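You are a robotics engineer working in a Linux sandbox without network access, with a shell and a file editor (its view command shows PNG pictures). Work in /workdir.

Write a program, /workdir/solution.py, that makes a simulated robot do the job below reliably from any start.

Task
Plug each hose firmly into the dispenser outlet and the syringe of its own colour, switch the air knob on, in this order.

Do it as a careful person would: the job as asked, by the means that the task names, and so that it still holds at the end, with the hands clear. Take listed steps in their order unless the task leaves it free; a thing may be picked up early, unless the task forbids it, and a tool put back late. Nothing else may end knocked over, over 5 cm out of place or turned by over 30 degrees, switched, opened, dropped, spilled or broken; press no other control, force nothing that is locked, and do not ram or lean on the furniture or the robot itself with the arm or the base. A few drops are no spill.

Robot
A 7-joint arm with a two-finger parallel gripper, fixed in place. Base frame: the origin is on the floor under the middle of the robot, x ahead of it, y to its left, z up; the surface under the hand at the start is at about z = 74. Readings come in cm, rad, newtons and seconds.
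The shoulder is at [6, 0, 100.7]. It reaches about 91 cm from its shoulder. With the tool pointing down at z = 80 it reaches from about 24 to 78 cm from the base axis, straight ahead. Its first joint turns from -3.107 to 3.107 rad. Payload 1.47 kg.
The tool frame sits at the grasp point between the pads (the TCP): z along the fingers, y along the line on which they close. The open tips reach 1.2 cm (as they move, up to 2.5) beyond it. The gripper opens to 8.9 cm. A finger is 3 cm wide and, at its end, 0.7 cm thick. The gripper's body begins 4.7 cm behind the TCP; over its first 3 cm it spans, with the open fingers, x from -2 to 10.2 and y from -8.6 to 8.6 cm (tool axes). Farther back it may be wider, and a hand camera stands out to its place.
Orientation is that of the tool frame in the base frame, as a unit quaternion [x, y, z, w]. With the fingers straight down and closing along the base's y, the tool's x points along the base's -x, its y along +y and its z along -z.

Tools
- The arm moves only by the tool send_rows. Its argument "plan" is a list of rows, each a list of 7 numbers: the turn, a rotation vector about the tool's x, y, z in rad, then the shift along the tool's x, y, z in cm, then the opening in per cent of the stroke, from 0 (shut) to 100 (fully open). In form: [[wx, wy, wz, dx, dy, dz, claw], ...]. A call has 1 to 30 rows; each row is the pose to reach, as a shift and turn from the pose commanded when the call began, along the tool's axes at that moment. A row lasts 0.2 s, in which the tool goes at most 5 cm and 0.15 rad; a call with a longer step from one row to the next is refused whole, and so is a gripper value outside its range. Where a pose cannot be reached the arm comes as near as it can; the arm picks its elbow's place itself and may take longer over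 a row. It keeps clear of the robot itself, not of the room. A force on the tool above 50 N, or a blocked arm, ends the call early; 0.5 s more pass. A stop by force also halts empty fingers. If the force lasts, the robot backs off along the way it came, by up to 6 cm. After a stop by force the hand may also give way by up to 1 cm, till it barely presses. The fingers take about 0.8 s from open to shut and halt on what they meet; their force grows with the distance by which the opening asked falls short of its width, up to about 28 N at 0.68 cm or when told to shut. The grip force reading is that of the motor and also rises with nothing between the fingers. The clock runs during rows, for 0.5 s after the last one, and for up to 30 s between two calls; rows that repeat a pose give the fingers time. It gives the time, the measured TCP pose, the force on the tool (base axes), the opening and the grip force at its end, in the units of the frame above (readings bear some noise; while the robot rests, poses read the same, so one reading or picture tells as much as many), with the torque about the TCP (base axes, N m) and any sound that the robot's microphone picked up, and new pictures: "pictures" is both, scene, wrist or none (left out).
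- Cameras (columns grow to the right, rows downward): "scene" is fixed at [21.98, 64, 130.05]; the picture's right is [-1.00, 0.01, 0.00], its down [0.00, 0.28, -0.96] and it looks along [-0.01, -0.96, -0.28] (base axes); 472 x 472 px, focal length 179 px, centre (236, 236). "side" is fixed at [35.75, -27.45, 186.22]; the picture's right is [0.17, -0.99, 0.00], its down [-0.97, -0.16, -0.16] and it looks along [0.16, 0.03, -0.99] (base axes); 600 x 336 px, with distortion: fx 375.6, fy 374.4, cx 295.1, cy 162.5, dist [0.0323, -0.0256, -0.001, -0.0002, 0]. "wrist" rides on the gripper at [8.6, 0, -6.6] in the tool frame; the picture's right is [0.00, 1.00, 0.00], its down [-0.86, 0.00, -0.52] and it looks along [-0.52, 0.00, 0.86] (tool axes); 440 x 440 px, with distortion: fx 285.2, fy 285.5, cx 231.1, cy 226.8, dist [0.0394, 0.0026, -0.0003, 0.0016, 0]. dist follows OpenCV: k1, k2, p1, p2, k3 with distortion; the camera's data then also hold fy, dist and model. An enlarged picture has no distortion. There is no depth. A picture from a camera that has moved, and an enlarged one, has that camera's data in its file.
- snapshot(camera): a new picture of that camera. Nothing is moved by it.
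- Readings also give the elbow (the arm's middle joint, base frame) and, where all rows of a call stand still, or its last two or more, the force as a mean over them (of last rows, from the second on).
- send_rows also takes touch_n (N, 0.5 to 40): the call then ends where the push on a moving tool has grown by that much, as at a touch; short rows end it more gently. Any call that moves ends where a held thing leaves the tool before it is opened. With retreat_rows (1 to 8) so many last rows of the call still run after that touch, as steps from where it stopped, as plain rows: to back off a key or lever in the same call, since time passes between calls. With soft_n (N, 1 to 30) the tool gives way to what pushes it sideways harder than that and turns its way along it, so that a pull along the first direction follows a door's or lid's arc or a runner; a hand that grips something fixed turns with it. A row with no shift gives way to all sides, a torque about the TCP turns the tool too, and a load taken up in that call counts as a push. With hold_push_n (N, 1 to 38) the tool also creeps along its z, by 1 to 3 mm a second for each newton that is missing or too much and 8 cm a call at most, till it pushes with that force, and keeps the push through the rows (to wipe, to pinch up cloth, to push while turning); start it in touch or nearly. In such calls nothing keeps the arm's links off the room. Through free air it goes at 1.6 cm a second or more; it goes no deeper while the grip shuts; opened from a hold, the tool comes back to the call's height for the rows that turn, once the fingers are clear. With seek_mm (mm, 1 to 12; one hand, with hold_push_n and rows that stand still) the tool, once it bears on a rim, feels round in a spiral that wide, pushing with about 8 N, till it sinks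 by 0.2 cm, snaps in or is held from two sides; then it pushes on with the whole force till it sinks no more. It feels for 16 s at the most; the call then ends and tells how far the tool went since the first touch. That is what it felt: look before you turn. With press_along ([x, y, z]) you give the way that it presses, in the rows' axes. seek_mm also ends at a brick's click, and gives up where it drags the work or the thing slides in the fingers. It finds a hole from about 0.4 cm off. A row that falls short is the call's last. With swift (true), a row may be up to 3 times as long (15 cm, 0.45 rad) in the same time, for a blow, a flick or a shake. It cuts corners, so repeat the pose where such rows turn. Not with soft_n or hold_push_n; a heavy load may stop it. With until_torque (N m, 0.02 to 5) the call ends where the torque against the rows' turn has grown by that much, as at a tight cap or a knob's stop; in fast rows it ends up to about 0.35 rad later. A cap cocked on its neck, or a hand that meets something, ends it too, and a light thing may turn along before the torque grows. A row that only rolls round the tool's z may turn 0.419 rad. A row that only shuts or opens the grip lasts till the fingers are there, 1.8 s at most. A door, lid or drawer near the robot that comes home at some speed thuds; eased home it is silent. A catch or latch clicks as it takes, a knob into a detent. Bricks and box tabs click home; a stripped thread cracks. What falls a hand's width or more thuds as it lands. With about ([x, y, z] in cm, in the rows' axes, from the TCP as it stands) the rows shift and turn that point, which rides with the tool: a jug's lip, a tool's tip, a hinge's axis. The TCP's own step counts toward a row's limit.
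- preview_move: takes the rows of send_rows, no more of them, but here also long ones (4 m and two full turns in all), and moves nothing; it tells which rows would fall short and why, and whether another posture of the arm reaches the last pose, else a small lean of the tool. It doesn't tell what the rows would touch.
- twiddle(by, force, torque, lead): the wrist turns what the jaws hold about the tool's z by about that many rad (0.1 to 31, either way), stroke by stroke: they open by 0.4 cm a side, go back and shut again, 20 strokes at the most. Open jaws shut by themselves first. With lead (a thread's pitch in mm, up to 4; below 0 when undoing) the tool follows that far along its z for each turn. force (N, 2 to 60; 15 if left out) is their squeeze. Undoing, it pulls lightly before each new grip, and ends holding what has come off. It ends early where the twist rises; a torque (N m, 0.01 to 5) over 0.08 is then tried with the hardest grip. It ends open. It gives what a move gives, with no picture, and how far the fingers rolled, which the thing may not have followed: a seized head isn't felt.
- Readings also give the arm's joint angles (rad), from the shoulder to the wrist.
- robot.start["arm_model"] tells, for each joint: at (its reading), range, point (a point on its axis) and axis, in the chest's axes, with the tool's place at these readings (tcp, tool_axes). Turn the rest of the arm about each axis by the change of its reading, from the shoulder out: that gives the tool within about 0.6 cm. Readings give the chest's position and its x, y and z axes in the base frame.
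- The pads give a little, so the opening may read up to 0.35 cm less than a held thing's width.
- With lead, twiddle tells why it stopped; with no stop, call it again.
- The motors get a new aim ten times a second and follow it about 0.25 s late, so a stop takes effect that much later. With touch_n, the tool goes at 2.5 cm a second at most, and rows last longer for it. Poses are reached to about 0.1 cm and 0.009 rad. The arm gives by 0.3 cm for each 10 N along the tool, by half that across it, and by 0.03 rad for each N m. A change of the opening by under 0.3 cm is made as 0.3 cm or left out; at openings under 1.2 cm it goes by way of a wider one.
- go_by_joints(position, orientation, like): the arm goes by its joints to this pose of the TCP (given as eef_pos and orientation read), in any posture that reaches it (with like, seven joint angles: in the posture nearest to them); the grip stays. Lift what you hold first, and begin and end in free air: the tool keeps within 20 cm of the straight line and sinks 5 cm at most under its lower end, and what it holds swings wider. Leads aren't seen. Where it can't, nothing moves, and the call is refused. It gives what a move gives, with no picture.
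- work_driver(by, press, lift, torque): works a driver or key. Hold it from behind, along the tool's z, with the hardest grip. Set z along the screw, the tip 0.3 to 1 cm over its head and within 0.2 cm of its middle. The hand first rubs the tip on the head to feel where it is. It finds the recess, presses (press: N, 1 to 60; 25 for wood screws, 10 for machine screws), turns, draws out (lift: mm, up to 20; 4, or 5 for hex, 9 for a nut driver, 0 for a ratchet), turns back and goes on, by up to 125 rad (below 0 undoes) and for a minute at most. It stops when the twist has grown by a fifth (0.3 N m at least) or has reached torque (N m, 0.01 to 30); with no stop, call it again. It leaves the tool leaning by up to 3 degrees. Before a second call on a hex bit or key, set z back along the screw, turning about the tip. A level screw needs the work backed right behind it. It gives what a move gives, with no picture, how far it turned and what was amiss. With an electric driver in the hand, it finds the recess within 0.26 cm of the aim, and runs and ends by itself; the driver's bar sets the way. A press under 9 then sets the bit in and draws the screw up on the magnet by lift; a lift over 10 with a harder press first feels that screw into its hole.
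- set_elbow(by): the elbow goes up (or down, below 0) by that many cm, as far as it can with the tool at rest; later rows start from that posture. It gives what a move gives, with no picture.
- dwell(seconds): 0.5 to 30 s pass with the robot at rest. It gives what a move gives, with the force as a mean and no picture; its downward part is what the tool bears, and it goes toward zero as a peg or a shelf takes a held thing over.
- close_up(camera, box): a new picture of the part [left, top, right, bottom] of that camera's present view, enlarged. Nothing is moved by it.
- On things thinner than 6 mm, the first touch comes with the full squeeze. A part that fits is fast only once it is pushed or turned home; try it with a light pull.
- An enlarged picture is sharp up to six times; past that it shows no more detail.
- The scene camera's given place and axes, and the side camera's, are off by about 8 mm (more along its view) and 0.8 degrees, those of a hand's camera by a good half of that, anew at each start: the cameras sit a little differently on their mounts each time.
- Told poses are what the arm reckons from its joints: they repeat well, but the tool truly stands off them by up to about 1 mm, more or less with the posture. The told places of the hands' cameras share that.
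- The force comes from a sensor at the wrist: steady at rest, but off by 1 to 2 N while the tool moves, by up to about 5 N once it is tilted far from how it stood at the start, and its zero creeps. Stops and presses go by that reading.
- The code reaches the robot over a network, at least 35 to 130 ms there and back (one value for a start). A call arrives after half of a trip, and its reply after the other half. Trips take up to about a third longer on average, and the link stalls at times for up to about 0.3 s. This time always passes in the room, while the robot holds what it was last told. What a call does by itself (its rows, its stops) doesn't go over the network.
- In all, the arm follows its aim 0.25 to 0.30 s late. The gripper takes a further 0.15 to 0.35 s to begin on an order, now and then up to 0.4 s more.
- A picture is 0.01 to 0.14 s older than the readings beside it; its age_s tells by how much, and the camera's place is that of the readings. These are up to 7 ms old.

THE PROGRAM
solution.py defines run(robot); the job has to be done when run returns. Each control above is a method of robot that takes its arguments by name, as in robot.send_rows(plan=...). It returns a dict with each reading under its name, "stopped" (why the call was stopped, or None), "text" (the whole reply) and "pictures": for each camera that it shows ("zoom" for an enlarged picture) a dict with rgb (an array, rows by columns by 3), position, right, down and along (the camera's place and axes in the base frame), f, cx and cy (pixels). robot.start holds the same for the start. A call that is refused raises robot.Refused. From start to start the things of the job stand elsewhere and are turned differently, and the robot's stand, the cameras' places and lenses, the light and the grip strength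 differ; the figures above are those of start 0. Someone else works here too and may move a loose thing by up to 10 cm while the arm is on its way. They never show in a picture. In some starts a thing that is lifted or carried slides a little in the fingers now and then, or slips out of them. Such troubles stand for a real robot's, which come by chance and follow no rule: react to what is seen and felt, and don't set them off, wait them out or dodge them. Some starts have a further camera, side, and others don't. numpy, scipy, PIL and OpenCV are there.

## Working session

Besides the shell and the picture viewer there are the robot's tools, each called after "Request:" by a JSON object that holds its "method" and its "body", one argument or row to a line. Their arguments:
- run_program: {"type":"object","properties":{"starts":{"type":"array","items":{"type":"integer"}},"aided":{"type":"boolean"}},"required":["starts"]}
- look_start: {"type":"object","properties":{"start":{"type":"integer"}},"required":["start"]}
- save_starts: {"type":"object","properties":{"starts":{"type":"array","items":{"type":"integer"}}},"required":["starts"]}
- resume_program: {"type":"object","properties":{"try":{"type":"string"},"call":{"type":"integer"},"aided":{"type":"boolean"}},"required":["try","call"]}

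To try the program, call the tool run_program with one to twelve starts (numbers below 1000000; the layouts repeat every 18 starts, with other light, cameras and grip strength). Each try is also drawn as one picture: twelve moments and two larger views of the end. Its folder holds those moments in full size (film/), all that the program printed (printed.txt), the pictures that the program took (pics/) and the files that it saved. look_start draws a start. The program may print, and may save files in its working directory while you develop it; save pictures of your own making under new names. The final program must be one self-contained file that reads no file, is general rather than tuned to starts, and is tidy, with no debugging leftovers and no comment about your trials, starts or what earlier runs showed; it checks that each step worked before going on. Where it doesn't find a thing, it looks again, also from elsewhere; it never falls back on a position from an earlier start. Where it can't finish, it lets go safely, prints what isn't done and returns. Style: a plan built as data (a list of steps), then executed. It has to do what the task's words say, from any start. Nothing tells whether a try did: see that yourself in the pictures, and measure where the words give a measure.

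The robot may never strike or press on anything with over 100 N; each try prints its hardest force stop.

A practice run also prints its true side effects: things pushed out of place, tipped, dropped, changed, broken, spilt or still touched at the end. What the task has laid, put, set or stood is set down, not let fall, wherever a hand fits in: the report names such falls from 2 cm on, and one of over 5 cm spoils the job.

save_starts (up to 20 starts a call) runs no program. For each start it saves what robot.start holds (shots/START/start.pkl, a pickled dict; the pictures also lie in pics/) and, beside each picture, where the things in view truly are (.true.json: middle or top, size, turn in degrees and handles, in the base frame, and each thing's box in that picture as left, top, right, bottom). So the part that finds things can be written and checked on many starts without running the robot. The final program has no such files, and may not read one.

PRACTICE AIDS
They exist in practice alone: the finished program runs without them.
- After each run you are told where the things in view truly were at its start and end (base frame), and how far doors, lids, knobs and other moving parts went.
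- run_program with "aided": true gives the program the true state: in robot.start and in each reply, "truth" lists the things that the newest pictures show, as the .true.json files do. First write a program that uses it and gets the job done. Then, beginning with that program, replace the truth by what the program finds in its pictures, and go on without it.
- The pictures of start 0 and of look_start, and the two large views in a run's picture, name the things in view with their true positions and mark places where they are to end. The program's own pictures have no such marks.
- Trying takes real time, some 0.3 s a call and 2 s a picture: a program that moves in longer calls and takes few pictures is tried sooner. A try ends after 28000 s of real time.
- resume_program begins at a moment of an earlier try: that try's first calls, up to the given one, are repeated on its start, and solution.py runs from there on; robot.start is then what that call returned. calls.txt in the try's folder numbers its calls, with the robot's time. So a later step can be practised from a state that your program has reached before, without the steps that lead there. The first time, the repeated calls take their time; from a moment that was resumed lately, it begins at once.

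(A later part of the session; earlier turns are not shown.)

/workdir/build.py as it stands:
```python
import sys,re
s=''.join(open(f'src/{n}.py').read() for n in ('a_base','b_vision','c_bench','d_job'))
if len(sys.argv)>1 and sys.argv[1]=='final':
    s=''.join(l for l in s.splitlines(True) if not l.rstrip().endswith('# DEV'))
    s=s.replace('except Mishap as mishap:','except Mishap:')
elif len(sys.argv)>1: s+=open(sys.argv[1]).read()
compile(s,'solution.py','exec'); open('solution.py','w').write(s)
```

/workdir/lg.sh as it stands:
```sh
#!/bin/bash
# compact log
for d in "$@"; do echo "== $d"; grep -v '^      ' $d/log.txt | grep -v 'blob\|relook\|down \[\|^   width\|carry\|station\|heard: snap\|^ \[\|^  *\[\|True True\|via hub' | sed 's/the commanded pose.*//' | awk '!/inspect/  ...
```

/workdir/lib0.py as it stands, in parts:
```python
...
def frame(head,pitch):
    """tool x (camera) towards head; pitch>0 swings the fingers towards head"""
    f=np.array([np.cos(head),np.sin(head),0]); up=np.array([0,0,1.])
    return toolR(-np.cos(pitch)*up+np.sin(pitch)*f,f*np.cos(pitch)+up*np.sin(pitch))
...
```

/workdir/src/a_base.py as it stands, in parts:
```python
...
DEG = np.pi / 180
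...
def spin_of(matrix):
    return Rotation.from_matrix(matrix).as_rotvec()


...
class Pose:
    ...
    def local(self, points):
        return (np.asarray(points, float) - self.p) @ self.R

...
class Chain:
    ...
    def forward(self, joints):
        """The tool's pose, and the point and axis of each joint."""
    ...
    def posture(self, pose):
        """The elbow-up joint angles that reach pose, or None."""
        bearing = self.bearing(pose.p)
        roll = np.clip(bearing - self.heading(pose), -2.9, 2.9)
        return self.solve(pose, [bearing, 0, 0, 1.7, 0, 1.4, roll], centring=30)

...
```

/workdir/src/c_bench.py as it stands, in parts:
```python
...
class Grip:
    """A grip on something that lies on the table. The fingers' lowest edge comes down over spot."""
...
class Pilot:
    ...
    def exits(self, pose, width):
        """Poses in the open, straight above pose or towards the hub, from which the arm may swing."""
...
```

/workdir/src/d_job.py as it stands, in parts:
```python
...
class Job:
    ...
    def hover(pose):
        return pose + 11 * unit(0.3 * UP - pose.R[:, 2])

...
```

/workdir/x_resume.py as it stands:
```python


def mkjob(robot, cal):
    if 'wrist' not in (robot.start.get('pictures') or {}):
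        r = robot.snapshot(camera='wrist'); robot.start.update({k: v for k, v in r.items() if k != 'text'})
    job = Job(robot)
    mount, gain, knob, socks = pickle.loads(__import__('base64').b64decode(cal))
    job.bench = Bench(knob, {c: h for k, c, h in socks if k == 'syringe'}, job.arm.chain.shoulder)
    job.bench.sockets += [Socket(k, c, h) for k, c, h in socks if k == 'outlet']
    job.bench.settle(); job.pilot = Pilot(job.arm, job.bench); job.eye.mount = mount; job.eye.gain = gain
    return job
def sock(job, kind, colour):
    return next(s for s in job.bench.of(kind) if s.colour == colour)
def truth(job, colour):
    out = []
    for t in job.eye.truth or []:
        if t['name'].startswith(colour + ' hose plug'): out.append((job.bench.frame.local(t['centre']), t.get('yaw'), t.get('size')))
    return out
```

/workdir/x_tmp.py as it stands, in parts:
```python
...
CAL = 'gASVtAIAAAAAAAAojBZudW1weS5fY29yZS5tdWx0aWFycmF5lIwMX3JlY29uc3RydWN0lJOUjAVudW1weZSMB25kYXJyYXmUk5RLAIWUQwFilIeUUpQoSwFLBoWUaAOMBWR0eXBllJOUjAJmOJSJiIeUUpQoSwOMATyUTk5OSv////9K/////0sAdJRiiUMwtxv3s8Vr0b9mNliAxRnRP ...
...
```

```bash
cd /workdir && sed -n 1,330p src/d_job.py
```

```text
# ---------------------------------------------------------------------------- the job

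class Job:
    """The steps of the work. Each raises Failed unless it has seen or felt that it worked."""

    # Hand heading, hand pitch and distance of the views that measure the holes.
    OUTLET_VIEWS = [(140, -10, 30), (-140, -10, 30), (-170, -35, 23), (110, -5, 24), (-110, -5, 24),
                    (-165, -15, 26), (165, -15, 26)]
    SYRINGE_VIEWS = [(-170, -25, 20), (-90, 30, 24), (0, 31, 22), (0, 5, 30), (130, 0, 24),
                     (0, 55, 22), (-45, 55, 24), (-130, -15, 22), (30, 50, 24), (-170, -38, 28)]
    PLUG_VIEWS = {'outlet': [(0, 31, 24), (30, 38, 24), (-30, 38, 24)],
                  'syringe': [(-170, -38, 20), (-150, -38, 20), (-178, -30, 24)]}
    # Camera places over the bench (x, y from the end's usual area, height) and hand pitches for finding plugs.
    SEARCH_VIEWS = [(-15, 0, 42, 31), (-6, -9, 38, 31), (-9, 14, 42, 31), (-22, 0, 36, 50), (-15, 0, 55, 31), (2, -5, 40, 15)]
    # Aims across a socket, tried in turn while the pin lands on the rim.
    AIMS = [(0, 0), (0, 0), (0, 0.25), (0, -0.25), (0.25, 0), (-0.25, 0), (0, 0.45), (0, -0.45)]
    # Doubt in the pose of a held plug, along and about its axes.
    STEADY = np.array([0.3, 0.05, 0.002, 0.002, 0.002, 0.002])
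    SLID = np.array([0.4, 0.05, 0.25, 0.1, 0.1, 0.01])
    SEATED = np.array([0.4, 0.08, 0.08, 0.3, 0.04, 0.04])
    # The widest gap under a plug that counts as home.
    FLUSH = 0.12

    def __init__(self, robot):
        self.arm = Arm(robot)
        self.eye = Eye(self.arm)
        self.bench = self.pilot = None
        self.held = None        # the pose of the plug in the fingers, in the tool frame
        self.match = 0.0        # how well that pose fitted the picture when the plug was taken
        self.taken_at = None    # where the hand took it
        self.air_on = False

    # -- finding the station

    def overview(self, bearing):
        arm = self.arm
        spot = arm.chain.shoulder * [1, 1, 0] + 52 * towards(bearing) + TABLE * UP
        pose = self.eye.aimed(spot, 55, attitude(bearing, 40 * DEG))
        posture = arm.chain.posture(pose)
        if posture is None:
            raise Failed('the arm cannot look over the bench')
        arm.swing(pose, posture)
        return self.eye.look()

    def find_station(self):
        """Look round for the dispenser's knob and the three syringes."""
        arm, views = self.arm, []
        arm.move(arm.pose + max(0.0, TABLE + 44 - arm.pose.p[2]) * UP)
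        bearing = arm.chain.bearing(arm.pose.p)
        for turn in (0, 35, -35, 70, -60):
            views.append(self.overview(bearing + turn * DEG))
            self.eye.balance(views[-1])
            knobs = find_knobs(views[-1])
            if knobs:
                bearing = arm.chain.bearing(views[-1].on_level(knobs[0][0], TABLE + 11))
                break
        views = views[-1:]
        for turn in (-12, -30, 6, 24, -45):
            views.append(self.overview(bearing + turn * DEG))
            if len(views) == 2:
                self.eye.balance(views[-1])
            knobs = triangulate([(view, knob) for view in views for knob, _ in find_knobs(view)])
            holes = {colour: [hole for hole in self.holes_in(views, colour) if knobs and hole[2] > knobs[0][2] - 2]
                     for colour in COLOURS}
            syringes = row_of_three(holes)
            note('station', turn, knobs[:1], syringes)  # DEV
            if syringes:
                self.bench = Bench(knobs[0], syringes, arm.chain.shoulder)
                self.pilot = Pilot(arm, self.bench)
                return
        raise Failed('the dispenser and the syringes were not found')

    @staticmethod
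    def holes_in(views, colour):
        return triangulate([(view, pixel) for view in views for pixel in find_holes(view, colour)[:6]])

    def view_from(self, points, heading, pitch, distance, margin=3.0):
        """A picture of points from that side, or None where the arm cannot get there."""
        pose = self.eye.aimed(np.reshape(points, (-1, 3)).mean(0), distance, self.bench.attitude(heading * DEG, pitch * DEG), above=0.15)
        if not self.pilot.admits(pose, self.arm.width, 2.0) or next(self.pilot.exits(pose, self.arm.width), None) is None:
            note('   no view', heading, pitch, distance)  # DEV
            return None
        self.pilot.go(pose)
        return self.eye.look(points, margin)

    def views_of(self, points, places):
        return list(itertools.islice(filter(None, (self.view_from(points, *place) for place in places)), 6))

    def measure_holes(self):
        """Find the outlets, then fit the six holes and the camera's mount to views from all sides."""
        bench = self.bench
        panel = bench.frame([[bench.front, y, TABLE + 4.5] for y in (-10, 6)])
        views = self.views_of(panel, self.OUTLET_VIEWS)
        outlets = row_of_three({colour: [hole for hole in self.holes_in(views, colour)
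                                         if hole[2] < bench.knob[2] and np.linalg.norm(hole - bench.knob) < 20]
                                for colour in COLOURS})
        if outlets is None:
            raise Failed('the outlets were not found')
        bench.sockets += [Socket('outlet', colour, hole) for colour, hole in outlets.items()]
        views += self.views_of([socket.hole for socket in bench.of('syringe')], self.SYRINGE_VIEWS)
        found = {(view, colour): find_holes(view, colour) for view in views for colour in COLOURS}
        holes = np.array([socket.hole for socket in bench.sockets])
        for tolerance in (2.0, 0.15):
            sightings = []
            for view, (index, socket) in itertools.product(views, enumerate(bench.sockets)):
                facing = unit(holes[index] - view.camera.p) @ bench.way_in(socket)
                near = [pixel for pixel in found[view, socket.colour]
                        if np.linalg.norm(pixel - view.project(holes[index])) < tolerance * view.scale(holes[index])]
                sightings += [(view, index, pixel) for pixel in near[:1] if facing > 0.3]
            counts = np.bincount([index for _, index, _ in sightings], minlength=len(holes))
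            if counts.min() < 2:
                raise Failed('not every hole could be measured')
            self.eye.mount, holes, misses = adjust(sightings, holes)
            note('adjust', counts, self.eye.mount[:3], self.eye.mount[3:] / DEG, 'miss', np.round([np.median(misses), misses.max()], 3))  # DEV
        for socket, hole in zip(bench.sockets, holes):
            socket.hole = hole
        bench.settle()
        self.measure_knob()
        note('holes', bench.heading / DEG, bench.knob, '\n', bench.frame.local(holes).T)  # DEV
        pickle.dump((self.eye.mount, self.eye.gain, bench.knob, [(s.kind, s.colour, s.hole) for s in bench.sockets]), open('cal.pkl', 'wb'))  # DEV

    def measure_knob(self):
        """Place the knob's top exactly, from two sides."""
        sightings = []
        for place in ((0, 18, 22), (0, 44, 22), (50, 20, 24), (-50, 20, 24)):
            view = self.view_from(self.bench.knob, *place, margin=5.0)
            sightings += [(view, knob) for knob, _ in find_knobs(view)[:1]] if view else []
            found = triangulate(sightings)
            if found:
                self.bench.knob = found[0]
                self.bench.settle()
                return
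        raise Failed('the knob could not be measured')

    # -- finding and freeing plugs

    def look_down(self, x, y, height, pitch=31):
        """A picture of the table from that place over the bench, or None where the arm cannot get there."""
        for back in (0, 5, 10):
            axes = self.bench.attitude(0, (pitch + back) * DEG)
            pose = Pose(self.bench.frame([x - back, y, TABLE + height]) - axes @ self.eye.seat.p, axes)
            if self.pilot.admits(pose, STROKE, 2.0):
                self.pilot.go(pose)
                self.arm.open_to(STROKE)
                return self.bench.hide(self.eye.look())
        return None

    def locate(self, socket):
        """The loose plug that belongs into socket, and the view that shows it."""
        bench, partner = self.bench, self.bench.partner(socket)
        own, other = [np.mean([bench.frame.local(s.hole)[1] for s in bench.of(kind)]) for kind in (socket.kind, partner.kind)]
        side, spare = np.sign(own - other), None
        for x, y, height, pitch in self.SEARCH_VIEWS:
            view = self.look_down(x, own + 8 * side - y * side, height, pitch)
            plugs = find_plugs(view, socket.colour) if view else []
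            plugs.sort(key=lambda plug: -side * bench.frame.local(plug.p)[1])
            if plugs:
                spare = plugs[0], view
                if partner.plugged or len(plugs) > 1 or side * (bench.frame.local(plugs[0].p)[1] - (own + other) / 2) > 0:
                    return spare
        if spare is None:
            raise Failed(f'no loose {socket.colour} plug is to be seen')
        return spare

    def has_room(self, grip, margin=0.25):
        """Whether the hand can come down to grip, with that margin to the dispenser and the rack."""
        pose = grip.pose()
        return (self.bench.gap(pose(hand_points(grip.opening)), self.bench.boxes()) > margin
                and self.pilot.admits(pose, grip.opening, 0.25)
                and self.pilot.passable([pose, pose + 3 * UP, self.hover(pose)], grip.opening, 0.5))

    def can_take(self, grip, tangle):
        return tangle.spares(grip) and self.has_room(grip)

    @staticmethod
    def hover(pose):
        return pose + 11 * unit(0.3 * UP - pose.R[:, 2])

    def in_front(self, plug):
        """Whether the plug lies where its hose cannot run behind the syringes."""
        local, columns = self.bench.frame.local(plug.p), np.array(self.bench.columns)
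        return local[0] < self.bench.front - 3.5 or local[1] > columns[:, 1, 1].max() + 6

    def unthread(self, rank):
        """Bring the plug for a syringe out in front of the rack."""
        self.free(self.bench.ranked('syringe')[rank], to_take=False)

    def free(self, socket, to_take=True):
        """Shift the plug for socket until it lies in front and ready to be taken, and give its pose."""
        for _ in range(8):
            plug, view = self.locate(socket)
            tangle, grip = Tangle(view, plug), plug_grip(plug, STYLES[socket.kind])
            note(self.arm.clock, 'free', socket, self.bench.frame.local(plug.p), round(wrap(heading_of(plug.R[:, 0]) - self.bench.heading) / DEG), self.in_front(plug), not to_take or self.can_take(grip, tangle), tangle.spares(grip))  # DEV
            if self.in_front(plug) and (not to_take or self.can_take(grip, tangle)):
                return plug
            try:
                if not self.shift(socket, plug, plug, view) and not self.shift_other_end(socket, plug):
                    raise Failed(f'the {socket.colour} hose cannot be reached')
            except Mishap as mishap:
                note('   mishap', mishap)  # DEV
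                self.let_go()
        raise Failed(f'the {socket.colour} plug could not be laid free')

    def shift_other_end(self, socket, plug):
        partner = self.bench.partner(socket)
        return not partner.plugged and self.shift(socket, plug, *self.locate(partner))

    def shift(self, socket, plug, end, view):
        """Draw plug onto open table by the end of its hose that view shows. False where there is no way to."""
        bench, partner, tangle = self.bench, self.bench.partner(socket), Tangle(view, end)
        hose = [(point, heading) for point, heading in find_hose(view, socket.colour)
                if not (partner.plugged and np.linalg.norm(point - partner.hole) < 13)]
        grips = spare_grips(end, hose)
        if end is not plug:
            grips.sort(key=lambda grip: np.linalg.norm(grip.spot - plug.p) // 6)
        for grip in filter(lambda grip: self.can_take(grip, tangle), grips):
            start = grip.pose()
            under = max(0.0, bench.frame.local(grip.spot)[0] - bench.front + 6)
            near = np.linalg.norm(grip.spot - plug.p) < 7
            for goal in itertools.islice(self.resting_places(socket, plug, grip, tangle) if near else self.pulls(plug, grip), 8):
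                route = [start, start + 0.7 * UP, start + 0.7 * UP - under * bench.frame.R[:, 0], goal + 2.5 * UP]
                if self.pilot.admits(goal, grip.opening, 0.5) and self.pilot.passable(route, grip.opening, 0.5):
                    note('   shift', bench.frame.local(grip.spot), round(wrap(grip.heading - bench.heading) / DEG), round(grip.pitch / DEG), grip.thickness, grip.height, bench.frame.local(goal.p) - bench.frame.local(start.p))  # DEV
                    self.pilot.go(self.hover(start))
                    self.take(grip)
                    self.arm.move(*route[1:], pace=1.0, touch_n=9)
                    self.arm.slide(goal + 0.1 * UP, pace=0.5, touch_n=3)
                    self.let_go()
                    return True
        return False

    def pulls(self, plug, grip):
        """Where the hand may end when it pulls a distant plug along by its hose."""
        bench = self.bench
        away = bench.frame.R.T @ unit(grip.spot - plug.p)
        for depth, pull in itertools.product((16, 13), (4, 0)):
            shift = np.array([min(bench.front - depth - bench.frame.local(grip.spot)[0], 0), pull * away[1], 0])
            if np.linalg.norm(shift) > 3:
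                yield grip.pose() + bench.frame.R @ shift

    def resting_places(self, socket, plug, grip, tangle):
        """Where the hand may end when it shifts a plug with that grip, the best place first."""
        bench, style, partner = self.bench, STYLES[socket.kind], self.bench.partner(socket)
        spot, by_hose, places = bench.frame.local(grip.spot), grip.thickness == HOSE, []
        turn = 0.0 if by_hose else np.clip(wrap(bench.heading + style.rest_heading - heading_of(plug.R[:, 0])), -1.0, 1.0)
        others = tangle.all & ~tangle.view.mask(socket.colour)
        patch = np.array([[x, y, -0.5] for x in np.arange(-3, 3.1, 0.25) for y in np.arange(-3.2, 3.3, 0.25)])
        trail = np.array([[x, y, -0.5] for x in np.arange(-13, -3, 0.25) for y in np.arange(-2, 2.1, 0.25)])
        for x, y in itertools.product(bench.front - np.arange(7, 22, 1.5), np.arange(-7.5, 8, 1.5)):
            shift = bench.frame.R @ [x - spot[0], y, 0]
            motion = Pose(grip.spot + shift, spin(turn * UP)) * Pose(-grip.spot, np.eye(3))
            laid = motion * plug
            taut = partner.plugged and np.linalg.norm(laid.p - partner.hole) > max(42, np.linalg.norm(plug.p - partner.hole))
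            if np.linalg.norm(shift) > 2.5 and not taut and bench.frame.local(laid.p)[0] < bench.front - 6.5:
                crowding = 3 * tangle.share(others, laid(patch)) + tangle.view.sample(tangle.plugs, laid(trail)).mean()
                pushing = max(0.0, -shift @ plug.R[:, 0]) / 4 + (max(0.0, shift @ plug.R[:, 0]) if by_hose else 0.0)
                places.append((100 * crowding + 0.3 * np.linalg.norm(shift) + pushing, motion))
        for _, motion in sorted(places, key=lambda pair: pair[0])[:40]:
            if self.has_room(plug_grip(motion * plug, style), 1.2):
                yield motion * grip.pose()

    # -- taking and leaving

    def take(self, grip):
        """From the hover over a grip: come down, shut the fingers and check what they hold."""
        arm, pose = self.arm, grip.pose()
        arm.open_to(grip.opening)
        arm.move(pose + 3 * UP)
        arm.slide(pose - (grip.thickness == HOSE) * 0.15 * UP, pace=0.45, touch_n=3)
        note('   down', arm.pose.p - pose.p, arm.force)  # DEV
        if arm.pose.p[2] > pose.p[2] + 0.35:
            raise Mishap('the fingers came down on something')
        if arm.stopped:
            arm.nudge(0.04 * UP)
        arm.open_to(0)
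        self.taken_at = arm.pose
        note('   width', arm.width)  # DEV
        if not grip.thickness - 0.35 < arm.width < grip.thickness + 0.45:
            raise Mishap('the fingers did not get a clean hold')

    def let_go(self):
        """Open the fingers and lift them clear."""
        self.held = self.taken_at = None
        self.arm.open_to(3.2)
        self.arm.slide(self.arm.pose + 3 * UP, pace=1.0)

    def pick(self, socket):
        """Take the plug for socket off the table."""
        plug = self.free(socket)
        style = STYLES[socket.kind]
        self.pilot.go(self.hover(plug_grip(plug, style).pose()))
        view = self.bench.hide(self.eye.look(plug.p, margin=6.0))
        near = [pose for pose in find_plugs(view, socket.colour) if np.linalg.norm(pose.p - plug.p) < 2.5]
        if not near:
            raise Mishap('the plug is no longer where it was')
        note('   relook', near[0].p - plug.p, near[0].R[:, 0] @ plug.R[:, 0], [(t['centre'], t['yaw']) for t in self.eye.truth or [] if t['name'] == socket.colour + ' hose plug'], near[0].p, heading_of(near[0].R[:, 0]) / DEG - 90)  # DEV
        plug = near[0]
        grip = plug_grip(plug, style)
        if not self.can_take(replace(grip, opening=grip.opening - 0.3), Tangle(view, plug)):
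            raise Mishap('the plug no longer lies free')
        self.take(grip)
        self.held = self.between_pads(self.arm.pose.inverse() * lying(plug.p, grip.heading))
        self.held, self.match = self.fit_held(self.view_of_hand(), socket.colour, self.held, self.STEADY)
        if self.match < 0.92:
            raise Mishap('the plug does not sit as it should')

    def put_back(self):
        """Lay a held plug down where it was taken, and free the hand."""
        arm = self.arm
        try:
            if self.held is not None and arm.width > 0.2:
                if np.linalg.norm(arm.pose.p - self.taken_at.p) > 4:
                    self.carry(self.taken_at + 3 * UP)
                arm.slide(self.taken_at, pace=0.5, touch_n=3)
        except Mishap as mishap:
            note('   put back:', mishap)  # DEV
            self.lower()
        self.let_go()

    def lower(self):
        """Take the hand back from the sockets and down until it meets something."""
        arm, bench = self.arm, self.bench
        back = max(0.0, bench.frame.local(arm.pose.p)[0] - bench.front + 12)
        arm.slide(arm.pose + UP, arm.pose + UP - back * bench.frame.R[:, 0], pace=1.0, touch_n=12)
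        lowest = arm.pose(hand_points(round(arm.width, 1)))[:, 2].min()
        arm.slide(arm.pose - (lowest - TABLE - 0.5) * UP, pace=0.5, touch_n=4)

    def ways(self, low, high):
```

```bash
cd /workdir && sed -n 331,660p src/d_job.py
```

```text
        """Ways for a held plug from low over the table to high before a socket, the plainest first."""
        bench, ways = self.bench, []
        turning = self.arm.chain.line(low, high, 100, 0.05)
        for back, rise in itertools.product((6, 10, 3), (3, 7)):
            before = high + bench.frame.R @ [-back, 0, rise if high.p[2] < TABLE + 12 else rise - 3]
            ways.append((abs(back - 6) + rise, [before]))
            for share, x, y, z in itertools.product((0.15, 0.5, 0.85), (-4, 0, 4), (0, 5, 10), (-3, 2)):
                middle = Pose((low.p + before.p) / 2 + bench.frame.R @ [x, y, z], turning[int(share * len(turning))].R)
                ways.append((abs(back - 6) + rise + 3 + abs(x) + y + 6 * abs(share - 0.5), [middle, before]))
        return [[low, *way, high] for _, way in sorted(ways, key=lambda pair: pair[0])]

    def carry(self, goal):
        """Bring the held plug to goal, by a way in front of the dispenser and the rack."""
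        arm = self.arm
        start = arm.pose + max(0.0, TABLE + 5.5 - arm.pose.p[2]) * UP
        if np.linalg.norm(goal.p - self.taken_at.p) < 4:
            routes = [way[::-1] for way in self.ways(goal, start)]
        else:
            routes = self.ways(start, goal)
        for route in routes:
            if self.pilot.passable(route, arm.width, 1.2, self.held):
                note('   carry', routes.index(route), [self.bench.frame.local(p.p) for p in route])  # DEV
                return arm.move(*route, pace=2.0, turn=0.08)
        raise Mishap('there is no free way for the plug')

    @staticmethod
    def between_pads(held):
        """The nearest pose of a plug that two flat pads allow."""
        return Pose(held.p * [1, 0, 1], aligning(held.R[:, 0], unit(held.R[:, 0] * [1, 0, 1])) @ held.R)

    def view_of_hand(self):
        """A picture of the held plug, with the fingers blanked out."""
        view = self.eye.look((self.arm.pose * self.held)(np.vstack([PLUG_BODY, PLUG_PIN])), margin=0.9)
        width = self.arm.width
        finger = corners((-1.6, width / 2 - 0.1, -3), (1.6, 2.5, reach_of_fingers(width)))
        for side in (1, -1):
            view.hidden |= view.outline(self.eye.hand_in(view)(finger * [1, side, 1]))
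        view.hidden |= view.image.max(2) < 25
        return view

    def fit_held(self, view, colour, guess, spread):
        hand = self.eye.hand_in(view)
        pose, match = fit_plug(view, colour, hand * guess, spread)
        change = (hand * self.held).inverse() * pose  # DEV
        note('   inspect', change.p, spin_of(change.R) / DEG, round(match, 3), self.arm.width, 'tip', change([TIP, 0, 0]) - [TIP, 0, 0])  # DEV
        pickle.dump((view.image.astype(np.float16), view.focal, view.centre, view.camera.p, view.camera.R, (hand * self.held).p, (hand * self.held).R, pose.p, pose.R, colour, self.arm.width, hand.p, hand.R), open(f'hand_{int(self.arm.clock):04d}.pkl', 'wb'))  # DEV
        return self.between_pads(hand.inverse() * pose), match

    def inspect(self, colour):
        """How the plug sits in the fingers now: as it was taken, or as it is seen to have slid."""
        if self.arm.width < 1.3:
            raise Mishap('the plug has slipped out')
        view = self.view_of_hand()
        held, match = self.fit_held(view, colour, self.held, self.STEADY)
        if np.linalg.norm(held.p - self.held.p) < 0.07 and match > self.match - 0.02:
            return self.held
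        rolls = (0.0,) if self.arm.width > 1.64 else (0.5, 0.25, -0.25)
        fits = [self.fit_held(view, colour, held.varied(np.array([0, 0, 0, roll, pitch, 0])), self.SLID)
                for roll in rolls for pitch in (0, -0.2, 0.2)]
        held, match = max(fits, key=lambda fit: fit[1])
        if match < 0.93 or abs(self.held.local(held.p)[2]) > 0.45 or np.linalg.norm(held([TIP, 0, 0]) - self.held([TIP, 0, 0])) > 0.6:
            raise Mishap('the plug has slid too far in the fingers')
        return held

    # -- plugging in

    def lined_up(self, socket, held, gap, aim=(0, 0)):
        """The hand's pose that has the pin in line with socket, that far before it."""
        style, way = STYLES[socket.kind], self.bench.way_in(socket)
        axes = self.bench.attitude(style.heading, style.pitch)
        axes = aligning(axes @ held.R[:, 0], way) @ axes
        target = socket.hole - gap * way + self.bench.seated(socket).R @ [0, *aim]
        return Pose(target - axes @ held([TIP, 0, 0]), axes)

    def bear(self, way, force, tip, axes, zero):
        """One step towards pushing tip with that force along way, with none across it and the hand at axes."""
        arm = self.arm
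        lacking, lever = -force * way - (arm.force - zero), arm.pose.R @ tip
        give = -arm.chain.compliance(arm.joints) @ np.r_[lacking, np.cross(lever / 100, lacking)]
        righting = 0.6 * spin_of(axes @ arm.pose.R.T)
        arm.nudge(100 * give[:3] - np.cross(righting, lever), give[3:] + righting)
        note('     ', force, self.bench.frame.R.T @ (arm.force - zero), self.bench.frame.R.T @ (arm.pose(tip) - self.dbg), arm.width)  # DEV
        return arm.pose(tip)

    def push(self, way, tip, forces, travel, entering):
        """Feel forward, then push harder step by step.

        Gives 'home' once the plug has snapped in and holds a light pull, 'rim' where the pin finds no
        hole and 'stiff' where the fingers slip or the forces run out. It ends with no load on the hand.
        """
        arm, outcome = self.arm, 'stiff'
        arm.nudge()
        zero, axes, aimed = arm.force, arm.pose.R, arm.pose(tip)
        arm.sounds = ''
        for _ in range(7):
            if (zero - arm.force) @ way > 1.8:
                break
            arm.nudge(0.17 * way)
        else:
            return 'rim'
        touch = arm.pose(tip)
        note('      touch', self.bench.frame.R.T @ (arm.force - zero), self.bench.frame.R.T @ (touch - self.dbg))  # DEV
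        for force in forces:
            point = self.bear(way, force, tip, axes, zero)
            depth, astray = (point - touch) @ way, np.linalg.norm(np.cross(point - aimed, way))
            if force == 10:
                aimed = point
            if 'snap' in arm.sounds:
                outcome = 'home'
            elif entering and (force == 14 and depth < 0.08 or astray > (0.45 if force <= 10 else 0.36)):
                outcome = 'rim'
            if outcome != 'stiff' or depth > travel or astray > 0.7:
                break
        for force in (force - 3, 4, 0, -4, 0) if outcome == 'home' else (4, 0):
            self.bear(way, force, tip, axes, zero)
        return 'stiff' if 'pop' in arm.sounds else outcome

    def insert(self, socket):
        """Push the held plug into socket and let go of it."""
        arm, way = self.arm, self.bench.way_in(socket)
        self.dbg = socket.hole  # DEV
        self.carry(self.lined_up(socket, self.held, 2.5))
        for aim in self.AIMS:
            held = self.inspect(socket.colour)
            pose = self.lined_up(socket, held, 0.3, aim)
            if not self.pilot.admits(pose + 0.8 * way, arm.width, 0.0):
                raise Mishap('the hand has no room at the socket')
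            arm.move(pose - 0.8 * way, pose, pace=0.8, turn=0.05)
            arm.nudge(pose.p - arm.pose.p)
            tip = held([TIP, 0, 0])
            outcome = self.push(way, tip, (5, 10, 14, 18, 22, 25, 28, 31, 33), 0.65, entering=True)
            note(arm.clock, 'insert', socket, aim, outcome)  # DEV
            if outcome != 'rim':
                break
            arm.move(arm.pose - 2.5 * way, pace=0.5)
        else:
            raise Mishap('the pin does not find the hole')
        self.held = self.taken_at = None
        socket.state = 'home' if outcome == 'home' else 'started'
        arm.open_to(3.2)

    def push_from_behind(self, socket):
        """Take the ferrule of a plug that is part way in, and push on the plug's shoulder."""
        arm, style, way = self.arm, STYLES[socket.kind], self.bench.way_in(socket)
        axes = self.bench.attitude(style.heading, style.shoulder_pitch)
        corner = axes @ [PAD, 0, reach_of_fingers(0.8)]
        past = unit(axes[:, 2] - (axes[:, 2] @ way) * way)
        pose = Pose(socket.hole - (BODY + 0.65) * way + style.overhang * past - corner, axes)
        beside = pose + 1.8 * way
        if np.linalg.norm(beside.p - arm.pose.p) > 3:
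            self.pilot.go(self.hover(beside))
            arm.open_to(3.2)
            arm.move(beside - 4 * axes[:, 2])
        arm.move(beside, pose, pace=0.8, turn=0.06)
        arm.nudge(pose.p - arm.pose.p)
        arm.open_to(0)
        note('   ferrule', arm.width)  # DEV
        self.dbg = socket.hole  # DEV
        outcome = 'rim'
        if arm.width > 0.5:
            outcome = self.push(way, arm.pose.local(socket.hole), (8, 15, 22, 27, 31, 35, 38, 41, 44), 1.0, entering=False)
        note(arm.clock, 'behind', socket, outcome)  # DEV
        arm.open_to(3.2)
        if outcome == 'home':
            socket.state = 'home'

    def withdraw(self):
        """Back the open fingers away from a plug."""
        arm = self.arm
        arm.slide(arm.pose - 4 * arm.pose.R[:, 2], arm.pose + 10 * unit(0.4 * UP - arm.pose.R[:, 2]), pace=1.5)

    def examine(self, socket):
        """Look at socket, and correct its state where the pictures show the plug home, standing off or absent."""
        seated, gaps = self.bench.seated(socket), []
        for place in self.PLUG_VIEWS[socket.kind]:
            view = self.view_from(seated.p, *place)
            if view is None:
                continue
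            view.hidden |= view.outline(seated(corners((1.0, -2.0, -2.0), (4.0, 2.0, 2.0)))) | (view.image.max(2) < 25)
            fits = [fit_plug(view, socket.colour, seated.varied(np.array([-0.1, 0, 0, roll, 0, 0])), self.SEATED) for roll in (0, 0.5)]
            pose, match = max(fits, key=lambda fit: fit[1])
            note('   gap', socket, seated.local(pose.p), round(match, 2))  # DEV
            pickle.dump((view.image.astype(np.float16), view.focal, view.centre, view.camera.p, view.camera.R, seated.p, seated.R, pose.p, pose.R, socket.colour, 0), open(f'gap_{int(self.arm.clock):04d}.pkl', 'wb'))  # DEV
            if match > 0.7:
                gaps.append(-seated.local(pose.p)[0])
                if gaps[-1] < self.FLUSH:
                    break
        if gaps:
            socket.state = 'home' if min(gaps) < self.FLUSH else 'started'
        elif self.bare(socket):
            socket.state = 'empty'

    def bare(self, socket):
        """Whether the hole of socket is to be seen."""
        for place in (self.OUTLET_VIEWS if socket.kind == 'outlet' else self.SYRINGE_VIEWS)[:3]:
            view = self.view_from(socket.hole, *place)
            for pixel in find_holes(view, socket.colour) if view else []:
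                if np.linalg.norm(pixel - view.project(socket.hole)) < 0.3 * view.scale(socket.hole):
                    return True
        return False

    def plug_in(self, kind, rank):
        """Bring a plug of its colour home in a socket."""
        socket, reason = self.bench.ranked(kind)[rank], 'it stays short of home'
        for _ in range(8):
            if socket.state == 'home':
                return
            try:
                if socket.state == 'empty':
                    self.pick(socket)
                    self.insert(socket)
                if socket.state == 'started':
                    self.push_from_behind(socket)
                self.withdraw()
                if socket.state == 'started':
                    self.examine(socket)
            except Mishap as mishap:
                note(self.arm.clock, 'MISHAP', mishap)  # DEV
                reason = str(mishap)
                self.put_back()
        if socket.state != 'home':
            raise Failed(f'no plug is in the {socket}: {reason}')

    def check_plugs(self):
        """Look at all six plugs and put right those that are not home."""
        for _ in range(3):
            for socket in self.bench.sockets:
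                self.examine(socket)
            if all(socket.state == 'home' for socket in self.bench.sockets):
                return
            for kind, rank in itertools.product(STYLES, range(len(COLOURS))):
                self.plug_in(kind, rank)

    # -- the air

    def turn_left(self):
        """The clockwise turn that the white bar on the knob still lacks to point at ON."""
        knob = self.bench.knob
        for place in ((0, 31, 22), (30, 31, 26), (-30, 25, 26)):
            view = self.view_from(knob, *place)
            if view is None:
                continue
            top = view.outline([knob + 1.4 * towards(angle) for angle in np.arange(0, 6.3, 0.2)])
            light = view.image.min(2)
            bright = top & (light > (np.percentile(light[top], 99) + np.median(light[top])) / 2)
            bar = view.on_level(max(blobs(bright, 1), key=len, default=np.zeros((3, 2))), knob[2])
            _, extents, axes = np.linalg.svd(bar - bar.mean(0), full_matrices=False)
            if extents[0] > 2.5 * extents[1] and np.linalg.norm(bar.mean(0) - knob) > 0.3:
                heading = heading_of(axes[0] * np.sign(axes[0] @ (bar.mean(0) - knob)))
                return wrap(heading - self.bench.heading - self.bench.ON)
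        raise Failed('the bar on the knob is not to be seen')

    def switch_on(self):
        """Turn the knob clockwise until its bar points at ON."""
        arm, bench = self.arm, self.bench
        loose = [str(socket) for socket in bench.sockets if socket.state != 'home']
        if loose:
            raise Failed('the air stays off, for no plug is home in the ' + ', '.join(loose))
        left = self.turn_left()
        for _ in range(4):
            pose = Pose(bench.knob + (reach_of_fingers(3.0) - 1.0) * UP, bench.attitude(left / 2, 0))
            self.pilot.go(pose + 5 * UP)
            arm.open_to(5.0)
            arm.move(pose, pace=0.5, touch_n=4)
            arm.open_to(0)
            note('   knob width', arm.width, arm.force, left / DEG)  # DEV
            arm.slide(Pose(arm.pose.p, spin(-(left + 3 * DEG) * UP) @ arm.pose.R), turn=0.06, until_torque=1.0)
            note('   turned', arm.reply['ft_torque'], arm.force, arm.stopped)  # DEV
            arm.open_to(5.0)
            arm.move(arm.pose + 5 * UP, pace=1.5)
            left = self.turn_left()
            note('   left', left / DEG)  # DEV
            if left < 4 * DEG:
                self.air_on = True
                return
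        raise Failed('the knob does not reach ON')

    def stand_clear(self):
        self.pilot.go(self.pilot.hub() + 8 * UP)


# ---------------------------------------------------------------------------- the plan

@dataclass(frozen=True)
class Step:
    aim: str
    action: object
    arguments: tuple = ()
    vital: bool = False     # nothing after it can be done without it


def make_plan():
    ranks = list(enumerate(('first', 'second', 'third')))
    return [Step('find the dispenser and the syringes', Job.find_station, vital=True),
            Step('measure the holes and the knob', Job.measure_holes, vital=True),
            *[Step(f'bring the plug for the {name} syringe to the front', Job.unthread, (rank,)) for rank, name in ranks],
            *[Step(f'plug the {name} {kind}', Job.plug_in, (kind, rank)) for kind in STYLES for rank, name in ranks],
            Step('check all plugs', Job.check_plugs),
            Step('switch the air on', Job.switch_on),
            Step('take the hand clear', Job.stand_clear)]


def perform(job, step):
    """Do one step, again after a mishap. Gives None, or why it could not be done."""
    for _ in range(3):
        try:
            return step.action(job, *step.arguments)
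        except Failed as failure:
            note(job.arm.clock, 'FAILED', step.aim, failure)  # DEV
            reason = failure
        with suppress(Failed):
            job.put_back()
        if not isinstance(reason, Mishap):
            break
    return reason


def run(robot):
    job, plan, undone = Job(robot), make_plan(), []
    for index, step in enumerate(plan):
        reason = perform(job, step)
        if reason is not None:
            undone.append(f'{step.aim} ({reason})')
            if step.vital:
                undone += [later.aim for later in plan[index + 1:]]
                break
    if not job.air_on:
        print('Not done:', *undone, sep='\n  ')
```

```bash
cd /workdir && ./lg.sh runs/018_start7 runs/018_start6 | head -150
```

```text
== runs/018_start7
   no view 0 5 30
   no view 130 0 24
   no view -130 -15 22
   no view 30 50 24
adjust [4 4 4 4 4 4] [-0.11  0.79  0.53] [-0.56 -0.06 -0.01] miss [0.   0.01]
adjust [4 4 4 4 4 4] [-0.11  0.79  0.53] [-0.56 -0.06 -0.01] miss [0.   0.01]
holes 89.98165712222365 [11.11 64.62 84.66] 
   shift [ -4.59 -48.78  74.76] -69 25 1.732 0.1 [-7.03  0.01  0.  ]
   shift [-7.65  8.13 74.76] -80 56 1.732 0.1 [-12.98   3.94   0.  ]
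   refused it found no way there; nothing moved
   mishap the arm fell short
   shift [-7.63  8.13 74.76] -80 56 1.732 0.1 [-13.01   3.94   0.  ]
   refused it found no way there; nothing moved
   mishap the arm fell short
   shift [-7.64  8.17 74.75] -80 56 1.732 0.1 [-13.     3.94   0.  ]
   refused it found no way there; nothing moved
   mishap the arm fell short
   shift [-7.63  8.15 74.76] -80 56 1.732 0.1 [-13.01   3.94   0.  ]
   refused it found no way there; nothing moved
   mishap the arm fell short
   shift [-7.64  8.18 74.76] -80 56 1.732 0.1 [-12.99   3.94   0.  ]
   refused it found no way there; nothing moved
   mishap the arm fell short
   shift [-7.61  8.13 74.75] -80 56 1.732 0.1 [-13.02   3.94   0.  ]
   refused it found no way there; nothing moved
   mishap the arm fell short
   shift [-7.62  8.14 74.75] -80 56 1.732 0.1 [-13.02   3.94   0.  ]
   refused it found no way there; nothing moved
   mishap the arm fell short
   shift [-7.63  8.14 74.76] -80 56 1.732 0.1 [-13.01   3.94   0.  ]
   refused it found no way there; nothing moved
   mishap the arm fell short
230.5 FAILED bring the plug for the second syringe to the front the red plug could not be laid free
240.4 free green outlet [-9.08 -0.66 74.75] 90 True False True
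   shift [ -7.82 -13.5   74.23] -103 0 0.45 0.1 [-12.82  -3.98   0.  ]
   ! 260.2 stopped in row 6: the force on the tool changed by as much as was asked; 
309.7 insert green outlet (0, 0) home
361.6 insert yellow outlet (0, 0) home
370.2 free red outlet [-7.41  6.9  74.76] 100 True False True
   shift [-7.64  8.13 74.76] -80 56 1.732 0.1 [-3.56  0.    0.  ]
   refused it found no way there; nothing moved
   mishap the arm fell short
381.3 free red outlet [-7.41  6.91 74.75] 100 True False True
   shift [-7.63  8.15 74.75] -80 56 1.732 0.1 [-3.58  0.    0.  ]
   refused it found no way there; nothing moved
   mishap the arm fell short
392.8 free red outlet [-7.41  6.89 74.75] 100 True False True
   shift [-7.62  8.12 74.75] -80 56 1.732 0.1 [-3.59 -0.    0.  ]
   refused it found no way there; nothing moved
   mishap the arm fell short
404.3 free red outlet [-7.42  6.9  74.75] 100 True False True
   shift [-7.64  8.13 74.75] -80 56 1.732 0.1 [-3.56  0.    0.  ]
   refused it found no way there; nothing moved
   mishap the arm fell short
415.3 free red outlet [-7.39  6.9  74.76] 100 True False True
   shift [-7.62  8.13 74.76] -80 56 1.732 0.1 [-3.59  0.    0.  ]
   refused it found no way there; nothing moved
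   mishap the arm fell short
427.0 free red outlet [-7.41  6.92 74.76] 100 True False True
   shift [-7.62  8.15 74.76] -80 56 1.732 0.1 [-3.59 -0.    0.  ]
   refused it found no way there; nothing moved
   mishap the arm fell short
438.4 free red outlet [-7.41  6.9  74.75] 100 True False True
   shift [-7.63  8.13 74.75] -80 56 1.732 0.1 [-3.58 -0.    0.  ]
   refused it found no way there; nothing moved
   mishap the arm fell short
449.8 free red outlet [-7.4   6.9  74.75] 100 True False True
   shift [-7.62  8.13 74.75] -80 56 1.732 0.1 [-3.6 -0.   0. ]
   refused it found no way there; nothing moved
   mishap the arm fell short
457.3 FAILED plug the third outlet the red plug could not be laid free
509.3 insert green syringe (0, 0) stiff
   ferrule 0.72
530.9 behind green syringe home
542.0 free red syringe [  1.12 -40.74  74.75] -79 False False True
   shift [-7.61  8.14 74.76] -80 56 1.732 0.1 [-13.03   3.94   0.  ]
   refused it found no way there; nothing moved
   mishap the arm fell short
557.4 free red syringe [  1.11 -40.75  74.75] -79 False False True
   shift [-7.66  8.13 74.75] -80 56 1.732 0.1 [-12.98   3.94   0.  ]
   refused it found no way there; nothing moved
   mishap the arm fell short
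572.8 free red syringe [  1.12 -40.73  74.75] -79 False False True
   shift [-7.65  8.16 74.76] -80 56 1.732 0.1 [-12.99   3.94   0.  ]
   refused it found no way there; nothing moved
   mishap the arm fell short
588.9 free red syringe [  1.1  -40.77  74.75] -79 False False True
   shift [-7.63  8.17 74.76] -80 56 1.732 0.1 [-13.01   3.94   0.  ]
   refused it found no way there; nothing moved
   mishap the arm fell short
604.8 free red syringe [  1.12 -40.78  74.75] -79 False False True
   shift [-7.63  8.13 74.75] -80 56 1.732 0.1 [-13.01   3.94   0.  ]
   refused it found no way there; nothing moved
   mishap the arm fell short
620.6 free red syringe [  1.08 -40.75  74.75] -80 False False True
   shift [-7.63  8.15 74.77] -80 56 1.732 0.1 [-13.01   3.94   0.  ]
   refused it found no way there; nothing moved
   mishap the arm fell short
636.4 free red syringe [  1.09 -40.78  74.75] -79 False False True
   shift [-7.61  8.17 74.75] -80 56 1.732 0.1 [-13.03   3.94   0.  ]
   refused it found no way there; nothing moved
   mishap the arm fell short
652.4 free red syringe [  1.13 -40.77  74.75] -79 False False True
   shift [-7.62  8.13 74.75] -80 56 1.732 0.1 [-13.01   3.94   0.  ]
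   refused it found no way there; nothing moved
   mishap the arm fell short
662.9 FAILED plug the second syringe the red plug could not be laid free
717.6 insert yellow syringe (0, 0) home
   gap red syringe [0.31 0.23 0.1 ] 0.0
   gap red syringe [ 0.17  0.17 -0.08] 0.0
   gap red syringe [ 1.05 -0.01 -0.03] 0.0
   gap yellow syringe [0.22 0.07 0.06] 0.99
   gap green syringe [0.23 0.08 0.05] 0.99
   gap red outlet [ 0.06 -0.04 -0.05] 0.14
   gap red outlet [ 0.12 -0.04 -0.03] 0.01
   gap red outlet [-0.08 -0.   -0.  ] 0.1
   gap yellow outlet [ 0.19 -0.01 -0.  ] 1.0
   gap green outlet [ 0.16 -0.02 -0.01] 1.0
776.8 free red outlet [-7.4   6.91 74.75] 100 True False True
   shift [-7.63  8.14 74.75] -80 56 1.732 0.1 [-3.57  0.    0.  ]
   refused it found no way there; nothing moved
   mishap the arm fell short
788.4 free red outlet [-7.42  6.9  74.76] 100 True False True
   shift [-7.64  8.13 74.76] -80 56 1.732 0.1 [-3.56  0.    0.  ]
   refused it found no way there; nothing moved
   mishap the arm fell short
799.7 free red outlet [-7.4   6.94 74.76] 100 True False True
   shift [-7.62  8.17 74.76] -80 56 1.732 0.1 [-3.58  0.    0.  ]
   refused it found no way there; nothing moved
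   mishap the arm fell short
811.2 free red outlet [-7.42  6.91 74.76] 100 True False True
   shift [-7.64  8.14 74.76] -80 56 1.732 0.1 [-3.58 -0.    0.  ]
   refused it found no way there; nothing moved
   mishap the arm fell short
822.7 free red outlet [-7.42  6.91 74.76] 100 True False True
   shift [-7.63  8.14 74.76] -80 56 1.732 0.1 [-3.59 -0.    0.  ]
   refused it found no way there; nothing moved
   mishap the arm fell short
833.8 free red outlet [-7.42  6.93 74.76] 100 True False True
   shift [-7.63  8.16 74.76] -80 56 1.732 0.1 [-3.58 -0.    0.  ]
   refused it found no way there; nothing moved
   mishap the arm fell short
845.2 free red outlet [-7.4   6.92 74.76] 100 True False True
   shift [-7.62  8.15 74.76] -80 56 1.732 0.1 [-3.59 -0.    0.  ]
   refused it found no way there; nothing moved
   mishap the arm fell short
856.6 free red outlet [-7.39  6.92 74.75] 100 True False True
   shift [-7.61  8.15 74.75] -80 56 1.732 0.1 [-3.59  0.    0.  ]
   refused it found no way there; nothing moved
```

View /workdir/runs/018_start7/film.png

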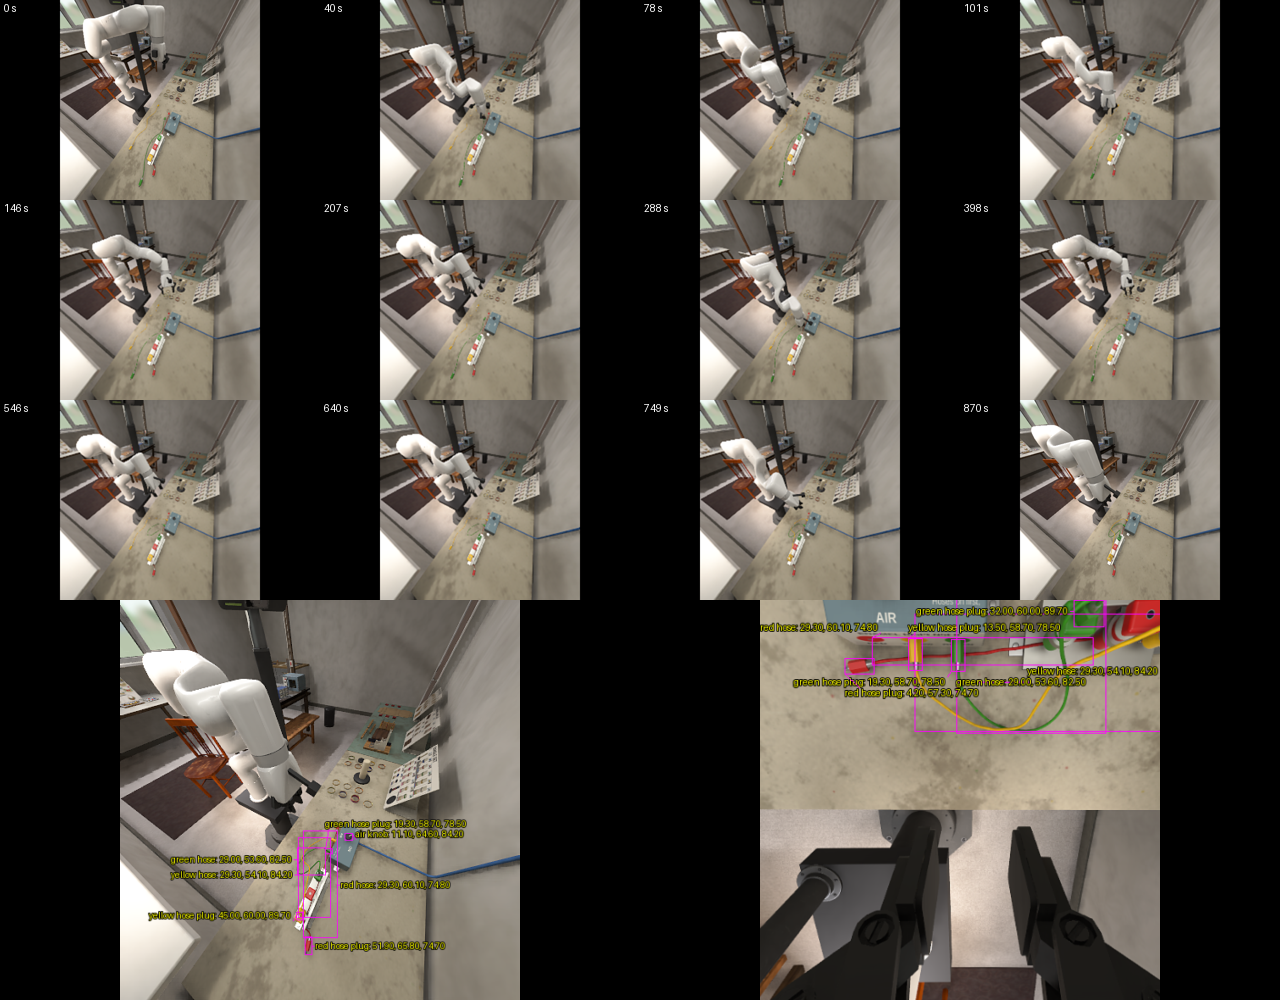

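```bash
cd /workdir && grep -n -i "refus\|go_by" runs/018_start7/calls.txt | sed -n 20,36p | cut -c1-260; sed -n 75,100p runs/018_start7/calls.txt | cut -c1-200; ls runs/018_start7/film; cat mkx.py; cat e1.py; cat offp.py
```

```text
54:54 80.4 s go_by_joints
65:65 104.9 s go_by_joints
69:69 109.9 s go_by_joints
74:74 121.2 s go_by_joints
77:77 126.3 s go_by_joints
82:82 137.7 s go_by_joints
85:85 142.6 s go_by_joints
90:90 154.0 s go_by_joints
93:93 158.9 s go_by_joints
98:98 170.3 s go_by_joints
101:101 175.3 s go_by_joints
106:106 186.5 s go_by_joints
109:109 191.4 s go_by_joints
114:114 202.3 s go_by_joints
117:117 207.2 s go_by_joints
122:122 218.5 s go_by_joints
125:125 223.4 s go_by_joints
75 123.1 s send_rows
76 123.2 s close_up
77 126.3 s go_by_joints
78 126.4 s close_up
79 130.2 s send_rows
80 131.9 s send_rows
81 133.6 s send_rows
82 137.7 s go_by_joints
83 139.3 s send_rows
84 139.4 s close_up
85 142.6 s go_by_joints
86 142.7 s close_up
87 146.4 s send_rows
88 148.2 s send_rows
89 149.9 s send_rows
90 154.0 s go_by_joints
91 155.7 s send_rows
92 155.8 s close_up
93 158.9 s go_by_joints
94 159.0 s close_up
95 162.7 s send_rows
96 164.5 s send_rows
97 166.1 s send_rows
98 170.3 s go_by_joints
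99 172.1 s send_rows
100 172.3 s close_up
00_0s.png
01_40s.png
02_78s.png
03_101s.png
04_146s.png
05_207s.png
06_288s.png
07_398s.png
08_546s.png
09_640s.png
10_749s.png
11_870s.png
import sys,base64,subprocess
# usage: mkx.py cal.pkl exp.py
cal=base64.b64encode(open(sys.argv[1],'rb').read()).decode()
open('x_tmp.py','w').write(open('x_resume.py').read()+f'CAL = {cal!r}\n'+open(sys.argv[2]).read())
subprocess.run(['python','build.py','x_tmp.py'],check=True)
def run(robot):
    job = mkjob(robot, CAL); arm = job.arm; arm.opening = 100 * 3.2 / STROKE
    s = sock(job, 'outlet', 'green'); job.dbg = s.hole
    v = job.eye.look(s.hole - 2 * job.bench.way_in(s), margin=3.5)
    print(truth(job, 'green'), job.bench.frame.local(s.hole))
    robot.close_up(camera='side', box=[200, 0, 330, 80])
    arm.slide(arm.pose - 4 * arm.pose.R[:, 2], arm.pose + 10 * unit(0.4 * UP - arm.pose.R[:, 2]), pace=1.5)
    job.view_from(s.hole - 2 * job.bench.way_in(s), -90, 60, 20)
    job.view_from(s.hole - 2 * job.bench.way_in(s), 90, 75, 20)
    job.view_from(s.hole - 2 * job.bench.way_in(s), 90, 60, 26)
    print(truth(job, 'green'))
import pickle, types
exec(open('src/a_base.py').read()); exec(open('src/b_vision.py').read()); exec(open('src/c_bench.py').read()); exec(open('src/d_job.py').read())
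def note(*a): pass
class FakeRobot:
    class Refused(Exception): pass
    def __init__(s,n): s.start=pickle.load(open(f'shots/{n}/start.pkl','rb'))
def mkjob(n,cal):
    job=Job(FakeRobot(n))
    mount,gain,knob,socks=pickle.load(open(cal,'rb'))
    job.bench=Bench(knob,{c:h for k,c,h in socks if k=='syringe'},job.arm.chain.shoulder)
    job.bench.sockets+=[Socket(k,c,h) for k,c,h in socks if k=='outlet']
    job.bench.settle(); job.pilot=Pilot(job.arm,job.bench); job.eye.mount=mount; job.eye.gain=gain
    return job
```

```bash
cd /workdir && cat x_resume.py; sed -n 52,74p runs/018_start7/calls.txt; cat > e1.py <<'EOF'
def run(robot):
    job = mkjob(robot, CAL); arm = job.arm; b = job.bench
    grip = Grip(b.frame([-7.63, 8.14, 74.76]), b.heading - 80 * DEG, 56 * DEG)
    start = grip.pose(); hv = job.hover(start)
    entry = next(job.pilot.exits(hv, 8.9))
    print(arm.pose.p, arm.joints)
    for name, pose in (('entry', entry), ('hover', hv), ('start', start)):
        print(name, pose.p, arm.chain.posture(pose), arm.chain.forward(arm.chain.posture(pose))[1][[3, 5]])
        rows = [[*spin_of(arm.pose.R.T @ pose.R), *arm.pose.local(pose.p), 100]]
        print(robot.preview_move(plan=np.array(rows).tolist())['text'])
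EOF
python mkx.py runs/018_start7/cal.pkl e1.py
```

```text
def mkjob(robot, cal):
    if 'wrist' not in (robot.start.get('pictures') or {}):
        r = robot.snapshot(camera='wrist'); robot.start.update({k: v for k, v in r.items() if k != 'text'})
    job = Job(robot)
    mount, gain, knob, socks = pickle.loads(__import__('base64').b64decode(cal))
    job.bench = Bench(knob, {c: h for k, c, h in socks if k == 'syringe'}, job.arm.chain.shoulder)
    job.bench.sockets += [Socket(k, c, h) for k, c, h in socks if k == 'outlet']
    job.bench.settle(); job.pilot = Pilot(job.arm, job.bench); job.eye.mount = mount; job.eye.gain = gain
    return job
def sock(job, kind, colour):
    return next(s for s in job.bench.of(kind) if s.colour == colour)
def truth(job, colour):
    out = []
    for t in job.eye.truth or []:
        if t['name'].startswith(colour + ' hose plug'): out.append((job.bench.frame.local(t['centre']), t.get('yaw'), t.get('size')))
    return out
52 75.7 s close_up
53 78.1 s go_by_joints
54 80.4 s go_by_joints
55 82.0 s send_rows
56 83.7 s send_rows
57 85.2 s send_rows
58 87.5 s send_rows
59 89.0 s send_rows
60 93.3 s send_rows
61 95.2 s send_rows
62 96.5 s send_rows
63 98.1 s send_rows
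64 101.5 s send_rows
65 104.9 s go_by_joints
66 106.6 s send_rows
67 106.7 s close_up
68 106.8 s close_up
69 109.9 s go_by_joints
70 110.0 s close_up
71 113.7 s send_rows
72 115.6 s send_rows
73 117.2 s send_rows
74 121.2 s go_by_joints
```

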